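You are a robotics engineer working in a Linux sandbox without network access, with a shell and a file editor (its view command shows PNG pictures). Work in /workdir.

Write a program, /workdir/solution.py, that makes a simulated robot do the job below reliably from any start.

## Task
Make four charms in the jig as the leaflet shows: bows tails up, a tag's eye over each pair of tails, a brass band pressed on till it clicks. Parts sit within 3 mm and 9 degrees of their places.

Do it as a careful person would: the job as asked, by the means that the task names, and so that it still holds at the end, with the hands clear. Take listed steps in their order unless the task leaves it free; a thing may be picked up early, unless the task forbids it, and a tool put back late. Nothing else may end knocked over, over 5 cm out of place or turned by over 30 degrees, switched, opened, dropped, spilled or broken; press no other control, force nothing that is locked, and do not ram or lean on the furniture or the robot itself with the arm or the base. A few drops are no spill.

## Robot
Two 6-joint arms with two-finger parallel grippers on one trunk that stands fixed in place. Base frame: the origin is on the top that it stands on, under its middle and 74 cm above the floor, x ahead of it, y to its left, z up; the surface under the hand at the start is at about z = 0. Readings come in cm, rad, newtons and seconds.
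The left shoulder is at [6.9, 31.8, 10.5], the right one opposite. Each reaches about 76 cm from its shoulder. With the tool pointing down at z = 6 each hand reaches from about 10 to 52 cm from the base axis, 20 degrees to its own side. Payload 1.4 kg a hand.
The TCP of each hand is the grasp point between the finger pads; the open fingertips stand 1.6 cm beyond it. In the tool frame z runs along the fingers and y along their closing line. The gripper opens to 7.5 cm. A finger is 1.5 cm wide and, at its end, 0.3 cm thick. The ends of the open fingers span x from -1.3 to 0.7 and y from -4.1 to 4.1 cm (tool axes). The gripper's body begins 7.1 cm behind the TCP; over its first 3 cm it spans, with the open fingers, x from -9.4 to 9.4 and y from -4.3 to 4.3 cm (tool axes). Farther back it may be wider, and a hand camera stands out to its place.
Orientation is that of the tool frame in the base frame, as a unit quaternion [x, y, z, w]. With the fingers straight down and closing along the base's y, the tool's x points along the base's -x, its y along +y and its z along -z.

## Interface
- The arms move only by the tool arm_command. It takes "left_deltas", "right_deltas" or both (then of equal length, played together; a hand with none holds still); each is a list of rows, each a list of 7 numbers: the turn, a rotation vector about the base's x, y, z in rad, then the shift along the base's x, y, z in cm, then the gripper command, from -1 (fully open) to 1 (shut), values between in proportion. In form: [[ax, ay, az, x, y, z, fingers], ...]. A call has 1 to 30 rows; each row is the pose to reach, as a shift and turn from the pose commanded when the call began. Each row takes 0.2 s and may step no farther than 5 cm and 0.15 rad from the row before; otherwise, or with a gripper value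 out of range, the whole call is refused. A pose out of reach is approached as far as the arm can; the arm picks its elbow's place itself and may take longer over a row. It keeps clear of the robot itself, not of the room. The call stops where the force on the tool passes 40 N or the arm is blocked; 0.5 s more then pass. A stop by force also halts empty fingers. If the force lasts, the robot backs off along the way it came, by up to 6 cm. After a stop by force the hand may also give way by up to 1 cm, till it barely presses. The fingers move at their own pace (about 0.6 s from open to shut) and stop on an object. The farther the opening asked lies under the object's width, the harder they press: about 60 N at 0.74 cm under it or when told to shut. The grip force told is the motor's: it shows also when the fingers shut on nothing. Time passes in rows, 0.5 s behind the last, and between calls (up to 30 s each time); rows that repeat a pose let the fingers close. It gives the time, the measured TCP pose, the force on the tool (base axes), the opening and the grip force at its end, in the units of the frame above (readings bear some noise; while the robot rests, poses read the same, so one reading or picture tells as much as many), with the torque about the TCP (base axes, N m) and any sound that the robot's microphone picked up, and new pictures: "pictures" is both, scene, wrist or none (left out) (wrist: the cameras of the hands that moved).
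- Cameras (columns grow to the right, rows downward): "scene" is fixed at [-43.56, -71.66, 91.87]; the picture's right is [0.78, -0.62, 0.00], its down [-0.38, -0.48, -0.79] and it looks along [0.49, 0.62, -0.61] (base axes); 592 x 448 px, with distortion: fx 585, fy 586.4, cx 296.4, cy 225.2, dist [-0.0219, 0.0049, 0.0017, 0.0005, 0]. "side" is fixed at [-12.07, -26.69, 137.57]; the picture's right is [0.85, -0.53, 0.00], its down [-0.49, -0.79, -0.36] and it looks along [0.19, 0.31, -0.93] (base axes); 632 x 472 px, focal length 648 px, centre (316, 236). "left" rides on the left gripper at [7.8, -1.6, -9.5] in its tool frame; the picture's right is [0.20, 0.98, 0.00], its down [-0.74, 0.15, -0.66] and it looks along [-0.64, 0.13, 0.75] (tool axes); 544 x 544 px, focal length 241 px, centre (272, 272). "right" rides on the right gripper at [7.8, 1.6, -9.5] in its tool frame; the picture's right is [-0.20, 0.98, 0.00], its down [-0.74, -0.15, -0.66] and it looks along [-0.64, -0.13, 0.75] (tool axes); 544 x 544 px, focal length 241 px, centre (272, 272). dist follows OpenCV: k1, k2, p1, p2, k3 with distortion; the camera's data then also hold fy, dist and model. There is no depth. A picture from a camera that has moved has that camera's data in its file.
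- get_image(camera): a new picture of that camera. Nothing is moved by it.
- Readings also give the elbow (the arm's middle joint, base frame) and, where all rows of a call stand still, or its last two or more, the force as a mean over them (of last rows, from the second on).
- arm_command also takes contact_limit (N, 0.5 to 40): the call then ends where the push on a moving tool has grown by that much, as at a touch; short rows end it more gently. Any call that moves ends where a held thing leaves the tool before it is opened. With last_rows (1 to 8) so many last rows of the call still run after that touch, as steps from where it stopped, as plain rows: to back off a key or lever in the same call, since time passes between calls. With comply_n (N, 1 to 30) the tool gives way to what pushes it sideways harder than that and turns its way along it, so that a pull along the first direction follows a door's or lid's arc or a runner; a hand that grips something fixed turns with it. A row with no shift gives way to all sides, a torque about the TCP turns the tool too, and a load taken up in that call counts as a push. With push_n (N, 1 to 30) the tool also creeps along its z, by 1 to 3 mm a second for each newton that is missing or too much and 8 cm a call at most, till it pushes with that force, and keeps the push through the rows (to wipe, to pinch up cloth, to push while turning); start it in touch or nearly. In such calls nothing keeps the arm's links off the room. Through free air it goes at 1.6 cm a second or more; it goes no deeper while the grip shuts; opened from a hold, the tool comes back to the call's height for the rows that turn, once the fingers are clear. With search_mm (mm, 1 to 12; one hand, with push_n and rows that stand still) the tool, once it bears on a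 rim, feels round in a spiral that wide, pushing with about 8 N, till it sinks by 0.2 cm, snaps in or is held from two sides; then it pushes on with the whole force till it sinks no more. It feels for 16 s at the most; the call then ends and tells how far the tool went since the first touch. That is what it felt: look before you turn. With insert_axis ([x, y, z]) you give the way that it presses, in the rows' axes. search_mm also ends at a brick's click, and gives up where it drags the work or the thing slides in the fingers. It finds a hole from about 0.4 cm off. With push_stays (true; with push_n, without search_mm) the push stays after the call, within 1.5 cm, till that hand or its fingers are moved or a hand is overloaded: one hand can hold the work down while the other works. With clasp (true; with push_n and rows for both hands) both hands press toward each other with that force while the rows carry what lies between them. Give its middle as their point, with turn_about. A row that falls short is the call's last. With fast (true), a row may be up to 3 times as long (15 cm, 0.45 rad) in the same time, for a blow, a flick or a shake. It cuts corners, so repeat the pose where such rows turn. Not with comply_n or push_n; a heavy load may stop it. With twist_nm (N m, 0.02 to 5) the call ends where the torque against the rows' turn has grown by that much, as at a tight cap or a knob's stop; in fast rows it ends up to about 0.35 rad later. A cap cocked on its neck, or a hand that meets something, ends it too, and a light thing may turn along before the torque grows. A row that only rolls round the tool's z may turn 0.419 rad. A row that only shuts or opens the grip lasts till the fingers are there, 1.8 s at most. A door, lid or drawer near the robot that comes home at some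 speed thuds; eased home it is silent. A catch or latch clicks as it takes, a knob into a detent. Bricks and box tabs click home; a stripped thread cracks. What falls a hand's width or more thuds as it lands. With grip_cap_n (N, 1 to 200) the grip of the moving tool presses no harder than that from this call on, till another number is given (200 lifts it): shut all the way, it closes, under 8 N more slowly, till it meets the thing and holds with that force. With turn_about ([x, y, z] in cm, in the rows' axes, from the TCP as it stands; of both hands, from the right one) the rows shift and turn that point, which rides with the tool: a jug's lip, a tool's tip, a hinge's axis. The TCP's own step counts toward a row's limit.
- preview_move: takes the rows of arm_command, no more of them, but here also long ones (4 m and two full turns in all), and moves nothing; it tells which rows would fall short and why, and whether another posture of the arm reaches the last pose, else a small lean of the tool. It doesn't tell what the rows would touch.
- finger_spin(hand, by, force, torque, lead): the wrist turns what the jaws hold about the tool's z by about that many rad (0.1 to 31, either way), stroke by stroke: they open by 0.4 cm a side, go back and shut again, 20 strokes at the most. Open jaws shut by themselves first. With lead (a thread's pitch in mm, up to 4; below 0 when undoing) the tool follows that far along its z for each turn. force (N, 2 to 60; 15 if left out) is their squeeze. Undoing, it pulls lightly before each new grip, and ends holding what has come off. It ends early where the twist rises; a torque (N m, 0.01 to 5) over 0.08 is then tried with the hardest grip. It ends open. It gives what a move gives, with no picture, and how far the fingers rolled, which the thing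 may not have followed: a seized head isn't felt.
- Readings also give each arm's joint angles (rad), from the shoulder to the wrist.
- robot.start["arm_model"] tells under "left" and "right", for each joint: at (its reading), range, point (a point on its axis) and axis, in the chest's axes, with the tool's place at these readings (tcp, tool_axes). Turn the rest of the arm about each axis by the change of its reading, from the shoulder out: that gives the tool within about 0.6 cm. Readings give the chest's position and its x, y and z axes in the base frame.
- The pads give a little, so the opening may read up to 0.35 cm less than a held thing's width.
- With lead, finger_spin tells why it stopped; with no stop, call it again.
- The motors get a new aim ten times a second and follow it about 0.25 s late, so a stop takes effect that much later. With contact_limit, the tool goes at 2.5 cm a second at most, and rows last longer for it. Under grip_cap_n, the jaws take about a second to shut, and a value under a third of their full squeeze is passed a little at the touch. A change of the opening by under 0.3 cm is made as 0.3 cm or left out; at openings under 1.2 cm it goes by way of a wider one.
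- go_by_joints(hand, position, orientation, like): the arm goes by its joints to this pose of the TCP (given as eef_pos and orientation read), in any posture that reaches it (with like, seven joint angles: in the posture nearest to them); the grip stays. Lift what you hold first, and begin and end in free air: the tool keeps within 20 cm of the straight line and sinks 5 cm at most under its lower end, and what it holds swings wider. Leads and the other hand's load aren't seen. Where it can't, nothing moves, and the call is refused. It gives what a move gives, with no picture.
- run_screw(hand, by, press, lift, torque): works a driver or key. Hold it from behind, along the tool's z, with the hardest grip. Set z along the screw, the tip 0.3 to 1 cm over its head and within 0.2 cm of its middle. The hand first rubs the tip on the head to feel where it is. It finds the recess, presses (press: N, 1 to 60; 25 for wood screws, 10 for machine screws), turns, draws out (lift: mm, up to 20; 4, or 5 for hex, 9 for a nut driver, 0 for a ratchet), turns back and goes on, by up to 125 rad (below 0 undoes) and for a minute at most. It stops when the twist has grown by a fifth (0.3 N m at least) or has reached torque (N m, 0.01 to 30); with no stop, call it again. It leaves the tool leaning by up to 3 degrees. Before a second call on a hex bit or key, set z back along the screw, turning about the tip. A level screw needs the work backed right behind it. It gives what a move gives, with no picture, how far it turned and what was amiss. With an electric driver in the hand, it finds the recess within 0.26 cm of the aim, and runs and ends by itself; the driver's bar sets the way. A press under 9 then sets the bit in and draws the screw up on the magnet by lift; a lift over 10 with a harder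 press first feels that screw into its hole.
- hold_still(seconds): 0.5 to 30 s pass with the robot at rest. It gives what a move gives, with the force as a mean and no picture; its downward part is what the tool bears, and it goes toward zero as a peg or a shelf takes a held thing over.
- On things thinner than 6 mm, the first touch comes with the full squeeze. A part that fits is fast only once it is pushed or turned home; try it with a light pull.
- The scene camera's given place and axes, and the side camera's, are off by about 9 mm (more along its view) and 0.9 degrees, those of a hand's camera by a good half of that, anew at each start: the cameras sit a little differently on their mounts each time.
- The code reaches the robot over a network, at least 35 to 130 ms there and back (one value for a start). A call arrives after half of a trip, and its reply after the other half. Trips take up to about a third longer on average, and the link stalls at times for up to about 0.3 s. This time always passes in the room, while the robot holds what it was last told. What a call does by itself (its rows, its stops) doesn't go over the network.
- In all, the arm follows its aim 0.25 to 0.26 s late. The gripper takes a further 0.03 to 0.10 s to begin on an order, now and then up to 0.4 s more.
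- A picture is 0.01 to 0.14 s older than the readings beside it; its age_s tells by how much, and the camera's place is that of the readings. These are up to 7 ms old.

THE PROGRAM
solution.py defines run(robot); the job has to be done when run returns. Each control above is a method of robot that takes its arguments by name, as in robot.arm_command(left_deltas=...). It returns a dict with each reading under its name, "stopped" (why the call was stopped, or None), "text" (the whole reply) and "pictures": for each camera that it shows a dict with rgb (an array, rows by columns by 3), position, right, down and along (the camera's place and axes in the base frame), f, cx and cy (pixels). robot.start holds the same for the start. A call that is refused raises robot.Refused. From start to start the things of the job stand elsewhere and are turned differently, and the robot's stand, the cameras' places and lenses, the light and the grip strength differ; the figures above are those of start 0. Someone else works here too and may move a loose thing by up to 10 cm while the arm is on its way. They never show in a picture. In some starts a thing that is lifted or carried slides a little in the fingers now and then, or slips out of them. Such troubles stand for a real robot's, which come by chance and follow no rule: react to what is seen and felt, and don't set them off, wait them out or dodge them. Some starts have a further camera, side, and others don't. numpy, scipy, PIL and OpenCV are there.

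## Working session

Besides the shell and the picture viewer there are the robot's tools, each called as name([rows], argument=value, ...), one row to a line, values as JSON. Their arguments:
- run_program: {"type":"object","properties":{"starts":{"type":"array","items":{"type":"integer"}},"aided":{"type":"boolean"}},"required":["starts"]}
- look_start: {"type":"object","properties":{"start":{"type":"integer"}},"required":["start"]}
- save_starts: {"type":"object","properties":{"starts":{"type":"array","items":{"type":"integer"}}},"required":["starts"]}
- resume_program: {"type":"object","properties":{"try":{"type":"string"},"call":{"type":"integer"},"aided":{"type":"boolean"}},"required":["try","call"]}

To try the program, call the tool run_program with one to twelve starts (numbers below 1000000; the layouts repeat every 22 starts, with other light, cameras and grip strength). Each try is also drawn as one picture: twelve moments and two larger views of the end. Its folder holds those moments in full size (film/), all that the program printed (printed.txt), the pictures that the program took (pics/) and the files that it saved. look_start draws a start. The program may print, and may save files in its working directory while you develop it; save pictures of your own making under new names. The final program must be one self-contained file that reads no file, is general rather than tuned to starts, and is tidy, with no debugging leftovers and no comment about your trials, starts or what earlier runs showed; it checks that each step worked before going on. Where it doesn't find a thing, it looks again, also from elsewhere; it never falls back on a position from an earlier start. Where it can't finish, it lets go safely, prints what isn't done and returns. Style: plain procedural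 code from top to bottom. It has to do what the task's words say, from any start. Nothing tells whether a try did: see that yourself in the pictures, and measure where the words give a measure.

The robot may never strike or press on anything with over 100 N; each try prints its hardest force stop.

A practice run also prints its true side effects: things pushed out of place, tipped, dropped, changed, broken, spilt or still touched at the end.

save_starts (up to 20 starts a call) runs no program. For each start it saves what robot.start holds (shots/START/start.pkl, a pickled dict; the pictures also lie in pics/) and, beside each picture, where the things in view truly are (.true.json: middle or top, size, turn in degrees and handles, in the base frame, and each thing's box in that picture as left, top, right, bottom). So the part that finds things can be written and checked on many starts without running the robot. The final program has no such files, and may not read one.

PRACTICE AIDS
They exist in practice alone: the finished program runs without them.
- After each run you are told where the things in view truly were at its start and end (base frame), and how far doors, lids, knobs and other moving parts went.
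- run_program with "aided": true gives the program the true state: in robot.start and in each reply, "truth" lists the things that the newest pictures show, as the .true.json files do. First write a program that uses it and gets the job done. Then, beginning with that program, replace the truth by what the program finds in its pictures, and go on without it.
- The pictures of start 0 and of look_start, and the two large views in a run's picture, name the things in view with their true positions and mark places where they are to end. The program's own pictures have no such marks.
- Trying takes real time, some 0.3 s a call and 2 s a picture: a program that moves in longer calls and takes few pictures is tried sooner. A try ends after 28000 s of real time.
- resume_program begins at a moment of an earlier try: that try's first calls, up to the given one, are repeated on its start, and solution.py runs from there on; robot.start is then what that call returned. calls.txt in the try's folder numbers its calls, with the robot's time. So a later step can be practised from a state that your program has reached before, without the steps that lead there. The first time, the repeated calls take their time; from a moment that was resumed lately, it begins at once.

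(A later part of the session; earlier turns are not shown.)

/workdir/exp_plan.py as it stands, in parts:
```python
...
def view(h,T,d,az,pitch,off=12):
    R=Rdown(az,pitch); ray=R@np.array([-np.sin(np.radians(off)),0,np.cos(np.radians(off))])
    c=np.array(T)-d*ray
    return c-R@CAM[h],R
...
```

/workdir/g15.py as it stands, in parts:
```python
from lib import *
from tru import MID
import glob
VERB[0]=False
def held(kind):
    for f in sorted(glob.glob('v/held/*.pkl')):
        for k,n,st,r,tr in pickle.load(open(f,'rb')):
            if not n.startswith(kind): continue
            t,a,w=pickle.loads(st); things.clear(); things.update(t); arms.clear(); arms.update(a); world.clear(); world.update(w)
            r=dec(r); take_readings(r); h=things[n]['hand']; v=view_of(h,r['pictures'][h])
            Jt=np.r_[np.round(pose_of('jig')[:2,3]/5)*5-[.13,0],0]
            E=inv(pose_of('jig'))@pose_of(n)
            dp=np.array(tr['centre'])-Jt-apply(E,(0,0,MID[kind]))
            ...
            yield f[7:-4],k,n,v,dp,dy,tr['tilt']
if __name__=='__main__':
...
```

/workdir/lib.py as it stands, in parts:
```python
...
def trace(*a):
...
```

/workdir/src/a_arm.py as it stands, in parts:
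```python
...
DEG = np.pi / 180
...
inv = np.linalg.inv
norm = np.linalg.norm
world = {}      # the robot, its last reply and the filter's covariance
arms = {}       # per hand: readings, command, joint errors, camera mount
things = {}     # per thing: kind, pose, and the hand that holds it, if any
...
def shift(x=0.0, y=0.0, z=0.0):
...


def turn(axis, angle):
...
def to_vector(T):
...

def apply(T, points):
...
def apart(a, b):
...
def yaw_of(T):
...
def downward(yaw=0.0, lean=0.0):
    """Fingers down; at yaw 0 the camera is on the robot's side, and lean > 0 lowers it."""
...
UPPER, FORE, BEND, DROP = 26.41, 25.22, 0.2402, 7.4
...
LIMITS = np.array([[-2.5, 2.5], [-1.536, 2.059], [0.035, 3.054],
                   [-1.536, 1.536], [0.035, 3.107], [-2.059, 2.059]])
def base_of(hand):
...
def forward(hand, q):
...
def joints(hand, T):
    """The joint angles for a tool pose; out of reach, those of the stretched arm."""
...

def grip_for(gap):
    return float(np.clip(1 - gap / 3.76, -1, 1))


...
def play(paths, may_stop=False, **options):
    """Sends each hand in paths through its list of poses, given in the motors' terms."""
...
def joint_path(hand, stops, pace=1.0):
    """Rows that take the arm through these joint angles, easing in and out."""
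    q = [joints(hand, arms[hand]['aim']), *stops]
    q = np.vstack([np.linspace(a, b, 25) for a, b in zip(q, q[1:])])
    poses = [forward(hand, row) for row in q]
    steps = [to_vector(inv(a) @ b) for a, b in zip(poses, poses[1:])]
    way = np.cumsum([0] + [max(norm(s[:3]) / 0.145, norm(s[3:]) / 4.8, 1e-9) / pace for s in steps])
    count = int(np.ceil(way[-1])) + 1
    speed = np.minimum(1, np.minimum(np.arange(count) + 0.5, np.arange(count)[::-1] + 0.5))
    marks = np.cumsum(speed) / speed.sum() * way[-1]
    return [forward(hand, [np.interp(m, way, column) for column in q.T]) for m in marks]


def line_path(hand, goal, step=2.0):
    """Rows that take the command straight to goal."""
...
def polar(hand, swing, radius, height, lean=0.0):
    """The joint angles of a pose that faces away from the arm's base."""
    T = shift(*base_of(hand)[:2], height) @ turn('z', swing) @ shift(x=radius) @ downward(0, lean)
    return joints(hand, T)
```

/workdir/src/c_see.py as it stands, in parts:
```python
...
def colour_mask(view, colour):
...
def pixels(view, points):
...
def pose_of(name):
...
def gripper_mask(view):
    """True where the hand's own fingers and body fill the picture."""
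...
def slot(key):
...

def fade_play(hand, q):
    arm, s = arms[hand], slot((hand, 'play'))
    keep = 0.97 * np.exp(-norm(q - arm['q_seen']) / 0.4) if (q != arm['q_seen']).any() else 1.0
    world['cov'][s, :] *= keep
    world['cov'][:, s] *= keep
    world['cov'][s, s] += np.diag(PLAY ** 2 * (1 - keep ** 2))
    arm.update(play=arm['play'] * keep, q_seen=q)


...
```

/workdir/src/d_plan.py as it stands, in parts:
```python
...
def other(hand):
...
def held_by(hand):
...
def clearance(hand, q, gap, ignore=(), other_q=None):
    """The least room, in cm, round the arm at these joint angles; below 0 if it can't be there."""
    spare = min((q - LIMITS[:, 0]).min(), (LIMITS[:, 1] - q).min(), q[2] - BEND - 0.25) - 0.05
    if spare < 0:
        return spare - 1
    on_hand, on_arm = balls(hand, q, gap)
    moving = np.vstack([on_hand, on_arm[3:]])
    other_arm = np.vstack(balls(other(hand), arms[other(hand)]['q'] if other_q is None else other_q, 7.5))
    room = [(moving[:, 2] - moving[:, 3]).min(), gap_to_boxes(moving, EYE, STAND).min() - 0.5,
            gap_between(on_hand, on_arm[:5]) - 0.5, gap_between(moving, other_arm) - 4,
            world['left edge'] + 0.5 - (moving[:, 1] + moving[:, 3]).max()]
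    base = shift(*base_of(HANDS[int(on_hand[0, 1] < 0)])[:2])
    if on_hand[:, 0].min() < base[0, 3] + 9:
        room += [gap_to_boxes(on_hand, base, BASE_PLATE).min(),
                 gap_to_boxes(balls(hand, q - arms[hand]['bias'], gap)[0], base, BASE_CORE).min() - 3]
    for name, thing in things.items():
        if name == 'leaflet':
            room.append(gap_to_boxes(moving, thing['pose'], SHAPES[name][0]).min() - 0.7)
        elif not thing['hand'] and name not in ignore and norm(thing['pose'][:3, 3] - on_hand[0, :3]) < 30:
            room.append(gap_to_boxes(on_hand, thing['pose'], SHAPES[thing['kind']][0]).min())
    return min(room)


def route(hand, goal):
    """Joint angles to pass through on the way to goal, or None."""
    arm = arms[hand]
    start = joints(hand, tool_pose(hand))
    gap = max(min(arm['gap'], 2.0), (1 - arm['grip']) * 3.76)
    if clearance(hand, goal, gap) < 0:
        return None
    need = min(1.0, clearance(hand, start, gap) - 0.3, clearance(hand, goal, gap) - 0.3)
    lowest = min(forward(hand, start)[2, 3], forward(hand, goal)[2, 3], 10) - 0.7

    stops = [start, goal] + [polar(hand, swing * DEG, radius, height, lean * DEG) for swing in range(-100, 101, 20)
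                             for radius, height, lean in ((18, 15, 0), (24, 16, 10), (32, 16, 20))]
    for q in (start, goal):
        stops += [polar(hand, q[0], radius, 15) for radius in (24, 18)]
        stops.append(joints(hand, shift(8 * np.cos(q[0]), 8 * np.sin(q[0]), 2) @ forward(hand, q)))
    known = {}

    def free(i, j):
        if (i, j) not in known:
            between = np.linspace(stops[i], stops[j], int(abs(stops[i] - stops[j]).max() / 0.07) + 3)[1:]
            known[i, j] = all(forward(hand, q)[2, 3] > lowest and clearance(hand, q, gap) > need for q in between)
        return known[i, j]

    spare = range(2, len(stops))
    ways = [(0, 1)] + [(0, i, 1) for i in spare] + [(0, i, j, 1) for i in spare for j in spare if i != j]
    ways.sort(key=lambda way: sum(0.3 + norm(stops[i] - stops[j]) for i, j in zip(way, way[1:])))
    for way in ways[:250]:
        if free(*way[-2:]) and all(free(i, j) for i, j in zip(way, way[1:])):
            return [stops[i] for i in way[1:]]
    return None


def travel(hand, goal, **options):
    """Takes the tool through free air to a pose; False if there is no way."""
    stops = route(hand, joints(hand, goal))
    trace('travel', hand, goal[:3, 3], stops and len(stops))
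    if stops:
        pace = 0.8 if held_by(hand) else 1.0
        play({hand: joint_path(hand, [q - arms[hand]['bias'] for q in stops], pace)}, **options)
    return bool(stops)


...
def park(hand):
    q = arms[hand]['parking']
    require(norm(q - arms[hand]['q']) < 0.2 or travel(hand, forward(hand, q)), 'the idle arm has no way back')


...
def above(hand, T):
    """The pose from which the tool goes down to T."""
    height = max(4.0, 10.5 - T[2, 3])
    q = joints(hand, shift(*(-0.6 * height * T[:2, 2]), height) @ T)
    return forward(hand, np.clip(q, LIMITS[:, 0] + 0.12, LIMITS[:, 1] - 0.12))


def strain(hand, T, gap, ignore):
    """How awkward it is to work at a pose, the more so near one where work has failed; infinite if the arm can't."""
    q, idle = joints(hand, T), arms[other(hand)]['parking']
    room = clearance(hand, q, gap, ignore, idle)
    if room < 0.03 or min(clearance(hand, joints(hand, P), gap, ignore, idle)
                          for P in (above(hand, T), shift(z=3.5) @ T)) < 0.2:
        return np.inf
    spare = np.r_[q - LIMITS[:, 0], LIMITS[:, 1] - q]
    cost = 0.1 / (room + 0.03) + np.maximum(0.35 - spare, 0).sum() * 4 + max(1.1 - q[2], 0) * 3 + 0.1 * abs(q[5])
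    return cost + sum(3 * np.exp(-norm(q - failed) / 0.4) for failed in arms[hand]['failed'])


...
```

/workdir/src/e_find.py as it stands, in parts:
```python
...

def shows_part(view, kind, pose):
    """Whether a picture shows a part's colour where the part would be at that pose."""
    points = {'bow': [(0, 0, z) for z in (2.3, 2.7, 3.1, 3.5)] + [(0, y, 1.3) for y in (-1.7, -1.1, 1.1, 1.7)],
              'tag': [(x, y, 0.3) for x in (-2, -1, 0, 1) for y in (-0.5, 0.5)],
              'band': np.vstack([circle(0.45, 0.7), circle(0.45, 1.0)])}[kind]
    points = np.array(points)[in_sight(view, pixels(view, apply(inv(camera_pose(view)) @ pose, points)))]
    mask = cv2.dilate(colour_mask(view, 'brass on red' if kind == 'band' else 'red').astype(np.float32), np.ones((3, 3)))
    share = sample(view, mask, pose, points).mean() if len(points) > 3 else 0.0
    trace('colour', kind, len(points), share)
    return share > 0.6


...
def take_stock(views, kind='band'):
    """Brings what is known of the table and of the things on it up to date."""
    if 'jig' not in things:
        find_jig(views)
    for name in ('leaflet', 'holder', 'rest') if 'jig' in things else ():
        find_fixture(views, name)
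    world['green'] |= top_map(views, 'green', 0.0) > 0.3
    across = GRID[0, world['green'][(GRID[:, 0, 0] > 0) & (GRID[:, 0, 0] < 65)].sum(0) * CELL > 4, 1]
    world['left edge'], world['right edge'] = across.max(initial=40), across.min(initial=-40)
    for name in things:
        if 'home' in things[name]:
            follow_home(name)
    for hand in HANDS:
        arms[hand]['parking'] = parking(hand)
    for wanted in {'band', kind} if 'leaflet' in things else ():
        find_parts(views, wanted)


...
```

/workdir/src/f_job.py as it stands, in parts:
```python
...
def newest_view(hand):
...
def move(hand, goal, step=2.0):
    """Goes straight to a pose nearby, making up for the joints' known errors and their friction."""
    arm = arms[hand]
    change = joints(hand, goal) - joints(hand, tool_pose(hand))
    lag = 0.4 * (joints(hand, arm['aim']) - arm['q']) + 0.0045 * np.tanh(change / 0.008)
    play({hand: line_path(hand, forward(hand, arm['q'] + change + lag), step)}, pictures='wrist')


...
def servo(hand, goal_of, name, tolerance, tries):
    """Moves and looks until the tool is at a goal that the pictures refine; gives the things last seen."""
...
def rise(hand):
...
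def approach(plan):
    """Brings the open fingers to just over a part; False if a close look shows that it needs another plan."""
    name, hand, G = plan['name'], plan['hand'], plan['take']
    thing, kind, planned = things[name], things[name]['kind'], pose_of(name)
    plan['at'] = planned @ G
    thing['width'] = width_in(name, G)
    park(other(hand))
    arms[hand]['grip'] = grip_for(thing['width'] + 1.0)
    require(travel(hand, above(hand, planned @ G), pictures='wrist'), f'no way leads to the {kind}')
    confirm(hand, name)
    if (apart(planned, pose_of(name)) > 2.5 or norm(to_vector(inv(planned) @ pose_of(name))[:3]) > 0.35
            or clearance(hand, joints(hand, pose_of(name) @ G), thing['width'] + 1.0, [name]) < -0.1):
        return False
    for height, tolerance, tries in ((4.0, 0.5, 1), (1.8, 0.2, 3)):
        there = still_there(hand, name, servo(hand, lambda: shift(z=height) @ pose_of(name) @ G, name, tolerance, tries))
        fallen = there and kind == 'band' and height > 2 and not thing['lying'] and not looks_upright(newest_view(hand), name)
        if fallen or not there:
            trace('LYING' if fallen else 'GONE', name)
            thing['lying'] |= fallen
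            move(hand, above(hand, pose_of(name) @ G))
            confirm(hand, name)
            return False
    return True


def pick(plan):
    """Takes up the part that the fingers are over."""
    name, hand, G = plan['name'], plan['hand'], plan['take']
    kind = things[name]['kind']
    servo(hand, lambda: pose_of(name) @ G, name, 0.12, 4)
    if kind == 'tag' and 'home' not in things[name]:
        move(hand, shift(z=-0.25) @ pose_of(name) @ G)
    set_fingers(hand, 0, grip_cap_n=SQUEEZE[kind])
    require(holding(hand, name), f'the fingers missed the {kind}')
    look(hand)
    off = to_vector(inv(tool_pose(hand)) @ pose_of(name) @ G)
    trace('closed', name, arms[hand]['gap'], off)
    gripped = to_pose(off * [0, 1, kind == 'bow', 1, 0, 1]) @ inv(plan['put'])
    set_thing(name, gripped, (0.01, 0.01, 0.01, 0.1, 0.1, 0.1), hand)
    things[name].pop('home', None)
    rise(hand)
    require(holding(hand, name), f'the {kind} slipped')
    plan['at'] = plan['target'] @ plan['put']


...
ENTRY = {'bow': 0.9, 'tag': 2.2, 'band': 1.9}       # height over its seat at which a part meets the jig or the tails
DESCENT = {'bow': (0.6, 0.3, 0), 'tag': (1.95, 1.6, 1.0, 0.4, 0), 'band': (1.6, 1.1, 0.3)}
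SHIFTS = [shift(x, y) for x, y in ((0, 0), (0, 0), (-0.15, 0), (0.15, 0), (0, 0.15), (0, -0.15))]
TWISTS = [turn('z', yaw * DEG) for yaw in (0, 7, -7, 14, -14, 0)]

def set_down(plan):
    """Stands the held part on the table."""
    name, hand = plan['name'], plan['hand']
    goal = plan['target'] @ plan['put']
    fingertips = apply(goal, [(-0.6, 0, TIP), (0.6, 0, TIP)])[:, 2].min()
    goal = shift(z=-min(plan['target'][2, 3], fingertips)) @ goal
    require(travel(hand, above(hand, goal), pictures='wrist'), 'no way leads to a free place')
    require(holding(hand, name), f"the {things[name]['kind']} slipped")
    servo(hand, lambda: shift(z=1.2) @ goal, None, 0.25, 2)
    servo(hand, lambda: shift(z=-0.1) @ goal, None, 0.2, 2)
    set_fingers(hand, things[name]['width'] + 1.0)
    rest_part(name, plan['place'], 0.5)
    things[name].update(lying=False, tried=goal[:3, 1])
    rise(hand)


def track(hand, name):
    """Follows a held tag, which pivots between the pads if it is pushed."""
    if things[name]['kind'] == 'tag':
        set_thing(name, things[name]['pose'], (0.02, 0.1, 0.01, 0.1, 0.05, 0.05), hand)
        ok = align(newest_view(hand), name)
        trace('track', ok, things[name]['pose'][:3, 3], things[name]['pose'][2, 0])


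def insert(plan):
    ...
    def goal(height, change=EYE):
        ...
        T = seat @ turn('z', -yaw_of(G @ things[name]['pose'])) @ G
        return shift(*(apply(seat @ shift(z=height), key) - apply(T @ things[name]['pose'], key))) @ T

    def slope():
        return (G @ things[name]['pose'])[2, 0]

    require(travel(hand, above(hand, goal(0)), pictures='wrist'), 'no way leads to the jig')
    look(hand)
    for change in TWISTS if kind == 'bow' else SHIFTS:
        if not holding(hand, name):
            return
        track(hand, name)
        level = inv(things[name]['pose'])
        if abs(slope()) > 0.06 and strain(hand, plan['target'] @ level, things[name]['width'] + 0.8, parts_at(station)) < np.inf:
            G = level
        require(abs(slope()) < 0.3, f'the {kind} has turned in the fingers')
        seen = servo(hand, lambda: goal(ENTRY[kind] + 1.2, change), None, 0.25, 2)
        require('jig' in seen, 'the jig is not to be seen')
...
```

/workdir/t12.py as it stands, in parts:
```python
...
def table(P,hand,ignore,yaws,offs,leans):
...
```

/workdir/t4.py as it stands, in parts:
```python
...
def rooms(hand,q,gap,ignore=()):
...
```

View /workdir/v/a.png

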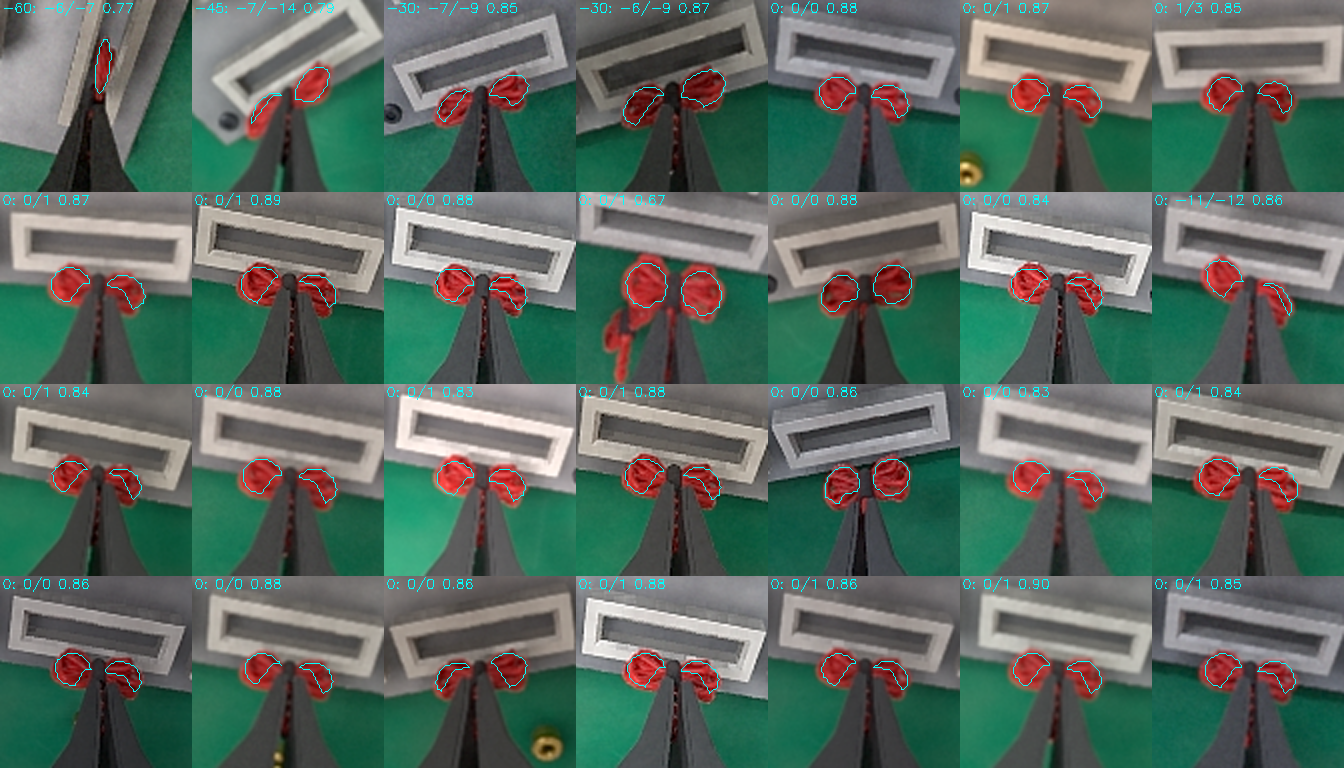

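```bash
cd /workdir && grep -h "^1[34][0-9] plan" runs/015_start19/trace.txt | cut -c1-80;  python3 tru.py 015_start19 "range(134,150)" "bow 4" | cut -c1-130 | head -16; python3 tru.py 015_start19 "range(134,150)" "bow 2" | cut -c1-130 | head -16
```

```text
132 plan bow 2 3 left 0.6011879257142754 [ 0. -0. -1.] [26.016  5.458  0.781]
149 plan tag 6 1 left 2.470151358040276 [ 0.5    0.    -0.866] [24.105 18.647  2
134 est [25.97 25.26  2.75] 0 true [26.9, 24.9, 2.8] -90.0 0 F  ax 
135 est [25.97 25.26  2.75] 0 true [26.9, 24.9, 2.8] -90.0 0 F  ax 
136 est [25.97 25.26  2.75] 0 true [26.9, 24.9, 2.8] -90.0 0 F  ax 
137 est [25.97 25.26  2.75] 0 true [26.9, 24.9, 2.8] -90.0 0 F  ax 
138 est [25.97 25.26  2.75] 0 true [26.9, 24.9, 2.8] -90.0 0 F  ax 
139 est [25.97 25.26  2.75] 0 true [26.9, 24.9, 2.8] -90.0 0 F  ax 
140 est [25.97 25.26  2.75] 0 true [26.9, 24.9, 2.8] -90.0 0 F  ax 
141 est [25.97 25.26  2.75] 0 true [26.9, 24.9, 2.8] -90.0 0 F  ax 
142 est [25.97 25.26  2.75] 0 true [26.9, 24.9, 2.8] -90.0 0 F  ax 
143 est [25.97 25.26  2.75] 0 true [26.9, 24.9, 2.8] -90.0 0 F  ax 
144 est [25.97 25.26  2.75] 0 true [26.9, 24.9, 2.8] -90.0 0 F  ax 
145 est [25.97 25.26  2.75] 0 true [26.9, 24.9, 2.8] -90.0 0 F  ax 
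146 est [25.97 25.26  2.75] 0 true [26.9, 24.9, 2.8] -90.0 0 F  ax 
147 est [25.97 25.26  2.75] 0 true [26.9, 24.9, 2.8] -90.0 0 F  ax 
148 est [25.97 25.26  2.75] 0 true [26.9, 24.9, 2.8] -90.0 0 F  ax 
149 est [25.99 25.25  2.75] 0 true [26.9, 24.9, 2.8] -90.0 0 F  ax 
134 est [18.04 37.27  2.85] 10 true [19.1, 36.9, 2.8] -80.0 0 F  ax 
135 est [18.02 37.28  2.85] 10 true [19.1, 36.9, 2.8] -80.0 0 F  ax 
136 est [18.02 37.29  2.85] 10 true [19.1, 36.9, 2.8] -80.0 0 F  ax 
137 est [18.03 37.33  2.85] 10 true [19.0, 37.0, 2.8] -87.0 0 F [ 1.  -0.6  0.6] ax [-0.01 -0.   -1.  ]
138 est [17.91 37.35  5.01] 10 true [18.9, 37.0, 4.9] -88.0 0 F [ 1.3 -0.6 -1.9] ax [-0.01 -0.   -1.  ]
139 est [18.2  37.38  8.78] 10 true [19.1, 37.1, 8.8] -88.0 0 F [-0.4 -0.5 -0.7] ax [-0.01 -0.   -1.  ]
140 est [25.97  5.62  8.66] 0 true [26.8, 5.2, 8.6] -98.0 1 F [-0.9  2.3 -2. ] ax [ 0.    0.01 -1.  ]
141 est [26.07  5.38  4.93] 0 true [27.0, 5.0, 4.9] -98.0 1 F [ 0.1 -0.8  1.2] ax [ 0. -0. -1.]
142 est [25.96  5.46  3.76] 0 true [26.9, 5.1, 3.7] -98.0 1 F [-1.1  0.   2.2] ax [ 0. -0. -1.]
143 est [26.04  5.44  3.82] 0 true [26.9, 5.0, 3.7] -98.0 1 F [-4.6  4.  -2.7] ax [-0.  0. -1.]
144 est [26.11  5.41  3.61] 0 true [27.0, 5.0, 3.5] -98.0 1 F [-0.5 -0.5  0.6] ax [ 0. -0. -1.]
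145 est [26.03  5.47  3.11] 0 true [26.9, 5.1, 3.0] -98.0 1 F [ 0.2 -0.5  1.1] ax [-0.  0. -1.]
146 est [26.03  5.46  2.89] 0 true [26.9, 5.1, 2.8] -98.0 1 F [ 3.7 -3.7  3. ] ax [-0. -0. -1.]
147 est [26.1   5.37  2.78] 0 true [26.9, 5.1, 2.8] -91.0 0 F  ax 
148 est [26.1   5.37  2.78] 0 true [26.9, 5.1, 2.8] -91.0 0 F  ax 
149 est [26.03  5.45  2.78] 0 true [26.9, 5.1, 2.8] -91.0 0 F  ax 
```

```bash
cd /workdir && cat > g19.py <<'E'
from g18 import *
from scipy.optimize import minimize
def prep(view,name):
    pose=things[name]['pose']; X=inv(arms[view['hand']]['mount'])
    usable=~gripper_mask(view); red=colour_mask(view,'red')&usable
    u,v=np.rint(pixels(view,apply(X@pose,(0,0,0.9)))).astype(int); h=48
    return dict(pose=pose.copy(),X=X,red=red[v-h:v+h,u-h:u+h],us=usable[v-h:v+h,u-h:u+h],o=np.array([u-h,v-h]),f=view['f'],centre=view['centre'],gap=view['gap'])
def iou(D,twist,sc,lp):
    loop=np.array([(lp[0]*np.cos(b),lp[1]+lp[2]*np.sin(b)*np.cos(a),lp[3]+lp[4]*np.sin(b)*np.sin(a)) for a in np.arange(12)*30*DEG for b in np.array([30,60,90,120,150])*DEG])
    mask=np.zeros(D['red'].shape,np.uint8); c=apply(D['pose'],(0,0,2.0))*[1,0,1]
    for side in(-1,1):
        uv=pixels(D,apply(D['X'],(apply(D['pose']@turn('z',twist),loop*[1,side,1])-c)*sc+c))-D['o']
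        cv2.fillConvexPoly(mask,cv2.convexHull(np.rint(uv*8).astype(np.int32)),1,shift=3)
    m=(mask>0)&D['us']; return (m&D['red']).sum()/((m|D['red']).sum()+1)
S=[]
for d,k,n,v,dp,dy,t in held('bow'):
    hy=(np.degrees(yaw_of(inv(things[n]['pose'])))+90)%180-90
    S.append((d,k,hy,dy,prep(v,n)))
fit=[s for s in S if abs(s[2])>20]+[s for s in S if abs(s[2])<8 and abs(s[3])<2][::5]
f=lambda p:-np.mean([iou(s[4],0,[p[0],p[1],p[2]],[p[3],1.2,0.88,p[4],p[5]]) for s in fit])
r=minimize(f,[1.3,.62,1.1,.3,.9,.78],method='Powell',options=dict(xtol=1e-2,maxiter=4)); print(r.x,r.fun); p=r.x
tw=np.arange(-30,30.1,1)
R=np.array([(s[2],s[3],*max((iou(s[4],t*DEG,p[:3],[p[3],1.2,.88,p[4],p[5]]),t) for t in tw),s[4]['gap']) for s in S])
for hy in np.unique(np.round(R[:,0]/15)):
    r=R[np.round(R[:,0]/15)==hy]; print(int(hy*15),len(r),'tw',np.sort(r[:,3])[[0,len(r)//4,len(r)//2,-1]],'iou',r[:,2].min().round(2),np.median(r[:,2]).round(2),'gap',r[:,4].min(),r[:,4].max())
print([(s[0],s[1],round(s[3]),r[3]) for s,r in zip(S,R) if abs(s[2])<8 and (abs(r[3])>2.5)])
E
python3 g19.py | cut -c1-600
```

```text
[ 0.775  0.668  0.998 -0.273  0.932  0.958] -0.7968393631239746
-60 4 tw [0. 0. 0. 3.] iou 0.74 0.75 gap 0.22 0.23
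-45 4 tw [-7. -5. -3. -3.] iou 0.69 0.78 gap 0.21 0.23
-30 6 tw [-5. -4. -3. -1.] iou 0.86 0.89 gap 0.21 0.24
-15 2 tw [3. 3. 7. 7.] iou 0.56 0.56 gap 0.21 0.21
0 95 tw [-17.   0.   0.   5.] iou 0.69 0.87 gap 0.18 0.24
15 5 tw [-4. -4. -3. -1.] iou 0.81 0.91 gap 0.18 0.22
30 4 tw [1. 4. 5. 6.] iou 0.58 0.83 gap 0.2 0.23
45 3 tw [0. 0. 5. 8.] iou 0.63 0.7 gap 0.2 0.23
60 1 tw [-4. -4. -4. -4.] iou 0.68 0.68 gap 0.21 0.21
[('016_start50', 83, 0, np.float64(5.0)), ('016_start53', 22, 0, np.float64(-3.0)), ('016_start57', 114, 0, np.float64(3.0)), ('018_start70', 19, -12, np.float64(-15.0)), ('018_start70', 27, -13, np.float64(-17.0)), ('018_start70', 34, -13, np.float64(-17.0)), ('018_start70', 43, -13, np.float64(-17.0)), ('018_start70', 180, 0, np.float64(5.0)), ('018_start81', 113, 0, np.float64(3.0))]
```

```bash
cd /workdir && python3 - <<'E'
p='src/a_arm.py'; s=open(p).read()
s=s.replace('''def grip_for(gap):''','''def within_limits(hand, q, spare):
    """The nearest joint angles that keep the motors that far from their ends."""
    bias = arms[hand]['bias']
    return np.clip(q, LIMITS[:, 0] + bias + spare, LIMITS[:, 1] + bias - spare)


def spare_of(hand, q):
    """How far the joints are from their ends, and the elbow from being stretched."""
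    read = q - arms[hand]['bias']
    return np.r_[read - LIMITS[:, 0], LIMITS[:, 1] - read, read[2] - BEND - 0.25]


def grip_for(gap):''')
s=s.replace('''    T = shift(*base_of(hand)[:2], height) @ turn('z', swing) @ shift(x=radius) @ downward(0, lean)
    return joints(hand, T)''','''    T = shift(*base_of(hand)[:2], height) @ turn('z', swing) @ shift(x=radius) @ downward(0, lean)
    return within_limits(hand, joints(hand, T), 0.06)''')
s=s.replace('''    q = [joints(hand, arms[hand]['aim']), *stops]
''','''    q = [joints(hand, arms[hand]['aim']), *(within_limits(hand, stop, 0.01) - arms[hand]['bias'] for stop in stops)]
''')
open(p,'w').write(s)

p='src/d_plan.py'; s=open(p).read()
s=s.replace('''    spare = min((q - LIMITS[:, 0]).min(), (LIMITS[:, 1] - q).min(), q[2] - BEND - 0.25) - 0.05
    if spare < 0:
        return spare - 1
    on_hand''','''    on_hand''')
s=s.replace('''; below 0 if it can't be there."""''','''."""''')
s=s.replace('''    if clearance(hand, goal, gap) < 0:
        return None''','''    if spare_of(hand, goal).min() < 0 or clearance(hand, goal, gap) < 0:
        return None''')
s=s.replace('''        stops.append(joints(hand, shift(8 * np.cos(q[0]), 8 * np.sin(q[0]), 2) @ forward(hand, q)))
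''','''        farther = shift(8 * np.cos(q[0]), 8 * np.sin(q[0]), 2) @ forward(hand, q)
        stops.append(within_limits(hand, joints(hand, farther), 0.06))
''')
s=s.replace('''    spare = range(2, len(stops))
    ways = [(0, 1)] + [(0, i, 1) for i in spare] + [(0, i, j, 1) for i in spare for j in spare if i != j]''','''    vias = [i for i in range(2, len(stops)) if spare_of(hand, stops[i]).min() > 0]
    ways = [(0, 1)] + [(0, i, 1) for i in vias] + [(0, i, j, 1) for i in vias for j in vias if i != j]''')
s=s.replace('''        pace = 0.8 if held_by(hand) else 1.0
        play({hand: joint_path(hand, [q - arms[hand]['bias'] for q in stops], pace)}, **options)''','''        play({hand: joint_path(hand, stops, 0.8 if held_by(hand) else 1.0)}, **options)''')
s=s.replace('''    q = arms[hand]['parking']
    require''','''    q = within_limits(hand, arms[hand]['parking'], 0.06)
    require''')
s=s.replace("np.clip(q, LIMITS[:, 0] + 0.12, LIMITS[:, 1] - 0.12)","within_limits(hand, q, 0.08)")
a=s.index("    q, idle = joints(hand, T), arms"); b=s.index("    return cost + sum(3 *")
s=s[:a]+'''    q, idle, rooms = joints(hand, T), arms[other(hand)]['parking'], []
    for pose, need in ((T, 0.03), (above(hand, T), 0.2), (shift(z=3.5) @ T, 0.2)):
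        there = joints(hand, pose)
        rooms.append(clearance(hand, there, gap, ignore, idle) if spare_of(hand, there).min() > 0.035 else -1)
        if rooms[-1] < need:
            return np.inf
    cramped = np.maximum(0.35 - spare_of(hand, q)[:-1], 0).sum()
    cost = 0.1 / (rooms[0] + 0.03) + 4 * cramped + 3 * max(1.1 - q[2], 0) + 0.1 * abs(q[5])
'''+s[b:]
open(p,'w').write(s)

p='src/c_see.py'; s=open(p).read()
s=s.replace('''def fade_play(''','''def loosen(name):
    """Allows for a thing having been nudged along the table."""
    world['cov'][slot(name), slot(name)] += np.diag(np.square((0, 0, 0.01, 0.15, 0.15, 0)))


def fade_play(''')
open(p,'w').write(s)

p='src/e_find.py'; s=open(p).read()
s=s.replace('''def shows_part(''','''def twist_of(view, pose):
    """How far a bow has turned about its tails from this pose in the hand; the grip squashes and skews its loops."""
    X = inv(arms[view['hand']]['mount'])
    loop = np.array([(0.3 * np.cos(b), 1.2 + 0.88 * np.sin(b) * np.cos(a), 0.9 + 0.78 * np.sin(b) * np.sin(a))
                     for a in np.arange(0, 360, 30) * DEG for b in np.arange(30, 151, 30) * DEG])
    corner = np.rint(pixels(view, apply(X @ pose, (0, 0, 0.9)))).astype(int) - 48
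    window = np.s_[corner[1]:corner[1] + 96, corner[0]:corner[0] + 96]
    usable, red = ~gripper_mask(view)[window], colour_mask(view, 'red')[window]

    def overlap(twist, squash):
        mask = np.zeros(red.shape, np.uint8)
        for side in (-1, 1):
            uv = pixels(view, apply(X, apply(pose @ turn('z', twist), loop * [1, side, 1]) * [1, squash, 1])) - corner
            cv2.fillConvexPoly(mask, cv2.convexHull(np.rint(uv * 8).astype(np.int32)), 1, shift=3)
        return (mask & red)[usable].sum() / ((mask | red)[usable].sum() + 1)

    score, twist = max((overlap(twist, squash), twist) for twist in np.arange(-45, 46, 1.5) * DEG
                       for squash in (0.58, 0.66, 0.74, 0.85, 1.0))
    trace('twist', round(score, 2), twist / DEG, yaw_of(inv(pose)) / DEG)
    return twist - 10 * DEG * np.sin(2 * yaw_of(inv(pose))) if score > 0.65 else 0.0


def shows_part(''')
open(p,'w').write(s)

p='src/f_job.py'; s=open(p).read()
s=s.replace('''    play({hand: line_path(hand, forward(hand, arm['q'] + change + lag), step)}, pictures='wrist')''','''    q = np.clip(arm['q'] + change + lag, LIMITS[:, 0] + 0.005, LIMITS[:, 1] - 0.005)
    play({hand: line_path(hand, forward(hand, q), step)}, pictures='wrist')''')
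s=s.replace('''    if (apart(planned, pose_of(name)) > 2.5 or norm(to_vector(inv(planned) @ pose_of(name))[:3]) > 0.35
            or clearance(hand, joints(hand, pose_of(name) @ G), thing['width'] + 1.0, [name]) < -0.1):''','''    q = joints(hand, pose_of(name) @ G)
    if (apart(planned, pose_of(name)) > 2.5 or norm(to_vector(inv(planned) @ pose_of(name))[:3]) > 0.35
            or spare_of(hand, q).min() < 0.01 or clearance(hand, q, thing['width'] + 1.0, [name]) < -0.1):''')
s=s.replace('''    things[name].pop('home', None)
    rise(hand)''','''    if 'home' in things[name]:
        loosen(things[name].pop('home')[0])
    rise(hand)''')
a=s.index("SHIFTS = ["); b=s.index("def set_down")
s=s[:a]+'''# For each try at a seat: the shift along the tool's x and y, and the turn in degrees.
TRIES = {'bow': ((0, 0, 0), (0.07, 0, 0), (-0.07, 0, 0), (0, 0, 5), (0, 0, -5), (0.14, 0, 0), (0, 0, 0)),
         'tag': ((0, 0, 0), (0, 0, 0), (0.15, 0, 0), (-0.15, 0, 0), (0, 0.15, 0), (0, -0.15, 0)),
         'band': ((0, 0, 0), (0.2, 0, 0), (-0.2, 0, 0), (0, 0.15, 0), (0, -0.15, 0), (0.35, 0, 0), (-0.35, 0, 0))}


'''+s[b:]
s=s.replace('''    for change in TWISTS if kind == 'bow' else SHIFTS:
''','''    for *aside, angle in TRIES[kind]:
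        change = shift(*(spin @ G)[:2, :2] @ aside) @ turn('z', angle * DEG)
''')
s=s.replace('''        track(hand, name)
        servo(hand, lambda: goal(ENTRY[kind] + 0.25, change), None, 0.08, 6)''','''        track(hand, name)
        twist = twist_of(newest_view(hand), things[name]['pose']) if kind == 'bow' else 0.0
        if abs(twist) > 6.5 * DEG:
            trace('TWIST', name, twist / DEG)
            things[name]['pose'] = things[name]['pose'] @ turn('z', twist)
        servo(hand, lambda: goal(ENTRY[kind] + 0.3, change), None, 0.08, 6)''')
open(p,'w').write(s)
E
cat > g20.py <<'E'
from g15 import *
R=[]
for d,k,n,v,dp,dy,t in held('bow'):
    R.append((round(twist_of(v,things[n]['pose'])/DEG,1),d[4:],k))
R.sort(); print(R[:8],R[-5:])
E
python3 g20.py | sed 's/np.float64//g' | cut -c1-600; (python3 t9.py 14 1 5 10 0 2 3 4 6 7 8 > v/p1.txt 2>&1 &) ; python3 t9.py 9 11 12 13 15 16 17 18 19 20 21 > v/p2.txt 2>&1; sleep 15; cat v/p1.txt v/p2.txt | grep -c . ; cat v/p1.txt v/p2.txt | grep -E ":-|:[lr][3-9]|:[lr][0-9.E]*>|Err" | cut -c1-230
```

```text
[((-15.0), 'start70', 27), ((-13.5), 'start70', 43), ((-12.0), 'start70', 19), ((-12.0), 'start70', 34), ((-7.0), 'start70', 198), ((-5.0), 'start66', 117), ((-3.5), 'start50', 102), ((-3.5), 'start58', 21)] [((3.1), 'start58', 79), ((3.1), 'start64', 47), ((3.1), 'start64', 52), ((3.3), 'start10', 90), ((5.0), 'start81', 134)]
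22
14 4 bo0:l0.6 ta0:l1.2 ba0:l0.4 bo1:l0.3 bo2:l0.3 bo3:l0.4 ta1:l0.5 ta2:l0.9 ta3:l3.9E ba1:l0.3 ba2:l0.9 ba3:r0.8 25s
1 3 bo0:l0.2 ta0:l0.5 ba0:l0.3 bo1:l0.2 bo2:l0.3 bo3:l0.7 ta1:l3.3E ta2:r1.0 ta3:r0.4 ba1:l0.3 ba2:r1.2 ba3:- 17s
10 4 bo0:l0.7 ta0:l3.0 ba0:l0.4 bo1:l0.6 bo2:l0.3 bo3:l0.3 ta1:l3.1 ta2:l0.5 ta3:l0.5 ba1:l0.5 ba2:r2.2 ba3:r1.4 23s
21 4 clr l1.0>(15,17,150) bo0:l0.2 ta0:l0.7 ba0:l0.3 bo1:l0.2 bo2:l0.3 bo3:l0.6 ta1:l3.4E ta2:r0.9 ta3:r0.4 ba1:l0.3 ba2:r1.4 ba3:l1.1 24s
```

```bash
cd /workdir && ls && wc -l src/*.py && cat mk.py && cat dev.py
```

```text
ba1.py
ba3.py
cu.py
dev.py
ef.py
ev.py
evt.py
exp_head.py
exp_plan.py
g1.py
g10.py
g11.py
g12.py
g13.py
g14.py
g15.py
g16.py
g17.py
g18.py
g19.py
g2.py
g20.py
g3.py
g4.py
g5.py
g6.py
g7.py
g8.py
g9.py
geo.py
jf.py
jl.py
kin2.py
km.py
lay.py
lg.py
lib.py
mk.py
montage.py
old
pics
pr.py
replay.py
runs
shots
sl.py
solution.py
src
start0
t1.py
t10.py
t11.py
t12.py
t13.py
t2.py
t3.py
t4.py
t5.py
t6.py
t7.py
t8.py
t9.py
tru.py
tx.py
v
x1.py
x2.py
x3.py
x_prev.py
  186 src/a_arm.py
  132 src/b_shapes.py
  343 src/c_see.py
  265 src/d_plan.py
  267 src/e_find.py
  398 src/f_job.py
 1591 total
# builds solution.py: python3 mk.py [extra.py] [try call]   (try call: embeds that moment's state for resume_program)
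import sys,glob,pickle,base64
a=sys.argv[1:]; extra=open(a.pop(0)).read() if a and a[0].endswith('.py') else ''
s=''.join(open(f).read() for f in sorted(glob.glob('src/*.py')))
s+='''

_tf = open('trace.txt', 'w')
np.set_printoptions(precision=3, suppress=True, linewidth=200)
def trace(*a):
    print(world.get('n'), *a, file=_tf, flush=True)
    if a[0].isupper(): print(world.get('n'), *a)
'''+extra
if a:
    st=pickle.load(open(f'runs/{a[0]}/states.pkl','rb'))[int(a[1])]
    s+=f'''
def begin(robot):
    import pickle, base64
    t, a, w = pickle.loads(base64.b64decode({base64.b64encode(st)!r}))
    things.update(t); arms.update(a); world.update(w, robot=robot); take_readings(robot.start)
def survey(): pass
'''
s+=open('dev.py').read()
compile(s,'solution.py','exec'); open('solution.py','w').write(s)


# ---- development recorder
import pickle as _pickle, time as _time, traceback as _tb, copy as _copy
_run = run
def _snap():
    return _pickle.dumps((things, arms, {k: v for k, v in world.items() if k not in ('robot', 'reply', 'view', 'views')}))
class _Rec:
    def __init__(s, robot):
        s._r = robot; s.start = robot.start; s.Refused = robot.Refused; s.log = []; s.states = []; s._put('start', {}, robot.start)
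    def _put(s, name, kw, r):
        d = dict(r)
        d['pictures'] = {k: {a: (cv2.imencode('.png', b[..., ::-1], [cv2.IMWRITE_PNG_COMPRESSION, 1])[1].tobytes() if a == 'rgb' else b) for a, b in p.items()} for k, p in (r.get('pictures') or {}).items()}
        s.log.append((name, kw, d))
    def __getattr__(s, name):
        f = getattr(s._r, name)
        def g(**kw):
            state = _snap(); r = f(**kw); s.states.append(state); s._put(name, kw, r); world['n'] = len(s.log) - 1; return r
        return g
def run(robot):
    rec = _Rec(robot); t0 = _time.time()
    try: _run(rec)
    except Exception: print(_tb.format_exc())
    try: rec.arm_command(left_deltas=[[0,0,0,0,0,0,arms['left']['grip']]], pictures='both')
    except Exception: pass
    rec.states.append(_snap())
    print('calls', len(rec.log), 'real', round(_time.time() - t0), 'cpu', round(_time.process_time()))
    _pickle.dump(rec.log, open('log.pkl', 'wb')); _pickle.dump(rec.states, open('states.pkl', 'wb'))
```

```bash
cd /workdir && cat src/a_arm.py
```

```text
"""Makes four bow charms in the jig: bow, tag, brass band, in the leaflet's order.

Lengths are in cm and angles in rad; a pose is a 4 x 4 matrix. The hand cameras
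match the edges of known shapes, and one Kalman filter turns these matches into
the places of the things and the errors of the arms' joints.
"""
import cv2
import numpy as np
from scipy.spatial.transform import Rotation

HANDS = ('left', 'right')
SIDE = {'left': 1, 'right': -1}
DEG = np.pi / 180
EYE = np.eye(4)
inv = np.linalg.inv
norm = np.linalg.norm

world = {}      # the robot, its last reply and the filter's covariance
arms = {}       # per hand: readings, command, joint errors, camera mount
things = {}     # per thing: kind, pose, and the hand that holds it, if any


# ---------------------------------------------------------------- poses

def shift(x=0.0, y=0.0, z=0.0):
    T = np.eye(4)
    T[:3, 3] = x, y, z
    return T


def turn(axis, angle):
    i, j = {'x': (1, 2), 'y': (2, 0), 'z': (0, 1)}[axis]
    T = np.eye(4)
    T[i, i] = T[j, j] = np.cos(angle)
    T[j, i] = np.sin(angle)
    T[i, j] = -T[j, i]
    return T


def to_pose(v):
    """The pose with rotation vector v[:3] and position v[3:]."""
    T = shift(*v[3:])
    T[:3, :3] = cv2.Rodrigues(np.array(v[:3], float))[0]
    return T


def to_vector(T):
    return np.r_[Rotation.from_matrix(T[:3, :3]).as_rotvec(), T[:3, 3]]


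def apply(T, points):
    return np.asarray(points, float) @ T[:3, :3].T + T[:3, 3]


def apart(a, b):
    return norm((a - b)[:2, 3])


def yaw_of(T):
    return np.arctan2(-T[0, 1], T[1, 1])


def downward(yaw=0.0, lean=0.0):
    """Fingers down; at yaw 0 the camera is on the robot's side, and lean > 0 lowers it."""
    return turn('z', yaw) @ turn('y', np.pi - lean)


# ---------------------------------------------------------------- arms

UPPER, FORE, BEND, DROP = 26.41, 25.22, 0.2402, 7.4
WRIST = np.array([-4.4, 0, -16.63])
LIMITS = np.array([[-2.5, 2.5], [-1.536, 2.059], [0.035, 3.054],
                   [-1.536, 1.536], [0.035, 3.107], [-2.059, 2.059]])


def base_of(hand):
    return np.array([6.0, 30.0 * SIDE[hand], 10.5])


def links(hand, q):
    """The frames of the shoulder, the elbow, the forearm's end and the tool."""
    shoulder = shift(*base_of(hand)) @ turn('z', q[0]) @ shift(x=2)
    elbow = shoulder @ turn('y', q[1]) @ shift(z=UPPER)
    end = elbow @ turn('y', q[2] - BEND) @ shift(z=FORE)
    wrist = end @ turn('y', q[3] + BEND) @ shift(z=DROP)
    tool = wrist @ turn('x', q[4] - np.pi / 2) @ turn('z', q[5]) @ shift(*-WRIST)
    return shoulder, elbow, end, tool


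def forward(hand, q):
    return links(hand, q)[3]


def joints(hand, T):
    """The joint angles for a tool pose; out of reach, those of the stretched arm."""
    w = apply(T, WRIST) - base_of(hand)
    swing = np.arctan2(w[1], w[0])
    M = turn('z', -swing) @ T
    pitch = np.arctan2(M[0, 2], M[2, 2]) % (2 * np.pi)
    r = np.hypot(w[0], w[1]) - 2 - DROP * np.sin(pitch)
    z = w[2] - DROP * np.cos(pitch)
    fold = np.arccos(np.clip((r * r + z * z - UPPER ** 2 - FORE ** 2) / (2 * UPPER * FORE), -1, 1))
    lift = np.arctan2(r, z) - np.arctan2(FORE * np.sin(fold), UPPER + FORE * np.cos(fold))
    return np.array([swing, lift, fold + BEND, pitch - lift - fold - BEND,
                     np.arccos(np.clip(M[1, 2], -1, 1)), np.arctan2(M[1, 0], M[1, 1])])


def within_limits(hand, q, spare):
    """The nearest joint angles that keep the motors that far from their ends."""
    bias = arms[hand]['bias']
    return np.clip(q, LIMITS[:, 0] + bias + spare, LIMITS[:, 1] + bias - spare)


def spare_of(hand, q):
    """How far the joints are from their ends, and the elbow from being stretched."""
    read = q - arms[hand]['bias']
    return np.r_[read - LIMITS[:, 0], LIMITS[:, 1] - read, read[2] - BEND - 0.25]


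def grip_for(gap):
    return float(np.clip(1 - gap / 3.76, -1, 1))


def require(condition, trouble):
    if not condition:
        raise RuntimeError(trouble)


def take_readings(reply):
    world['reply'] = reply
    world['clicked'] = world.get('clicked') or 'snap' in str(reply.get('heard'))
    for hand in HANDS:
        read = shift(*reply[hand + '_eef_pos'])
        read[:3, :3] = Rotation.from_quat(reply[hand + '_orientation']).as_matrix()
        arms[hand].update(read=read, q=joints(hand, read), gap=reply[hand + '_finger_gap'],
                          force=np.array(reply[hand + '_contact_force']))


def play(paths, may_stop=False, **options):
    """Sends each hand in paths through its list of poses, given in the motors' terms."""
    count = max(len(path) for path in paths.values())
    for first in range(0, count, 30):
        last = min(first + 30, count)
        rows = {}
        for hand, path in paths.items():
            arm = arms[hand]
            part = [path[min(k, len(path) - 1)] for k in range(first, last)]
            rows[hand + '_deltas'] = [[*map(float, to_vector(T @ inv(arm['aim']))[:3]),
                                       *map(float, (T - arm['aim'])[:3, 3]), arm['grip']] for T in part]
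            arm['aim'] = part[-1]
        wanted = {k: v for k, v in options.items() if k != 'pictures' or last == count}
        reply = world['robot'].arm_command(**rows, **wanted)
        take_readings(reply)
        if reply['stopped'] or 'out of reach' in reply['text']:
            for arm in arms.values():
                arm['aim'] = arm['read']
            require(may_stop, 'the arm was stopped')
            break
    return reply


def joint_path(hand, stops, pace=1.0):
    """Rows that take the arm through these joint angles, easing in and out."""
    q = [joints(hand, arms[hand]['aim']), *(within_limits(hand, stop, 0.01) - arms[hand]['bias'] for stop in stops)]
    q = np.vstack([np.linspace(a, b, 25) for a, b in zip(q, q[1:])])
    poses = [forward(hand, row) for row in q]
    steps = [to_vector(inv(a) @ b) for a, b in zip(poses, poses[1:])]
    way = np.cumsum([0] + [max(norm(s[:3]) / 0.145, norm(s[3:]) / 4.8, 1e-9) / pace for s in steps])
    count = int(np.ceil(way[-1])) + 1
    speed = np.minimum(1, np.minimum(np.arange(count) + 0.5, np.arange(count)[::-1] + 0.5))
    marks = np.cumsum(speed) / speed.sum() * way[-1]
    return [forward(hand, [np.interp(m, way, column) for column in q.T]) for m in marks]


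def line_path(hand, goal, step=2.0):
    """Rows that take the command straight to goal."""
    aim = arms[hand]['aim']
    v = to_vector(inv(aim) @ goal)
    count = int(np.ceil(max(norm(v[:3]) / 0.1, norm(v[3:]) / step, 1e-9)))
    return [aim @ to_pose(v * (k + 1) / count) for k in range(count)]


def polar(hand, swing, radius, height, lean=0.0):
    """The joint angles of a pose that faces away from the arm's base."""
    T = shift(*base_of(hand)[:2], height) @ turn('z', swing) @ shift(x=radius) @ downward(0, lean)
    return within_limits(hand, joints(hand, T), 0.06)
```

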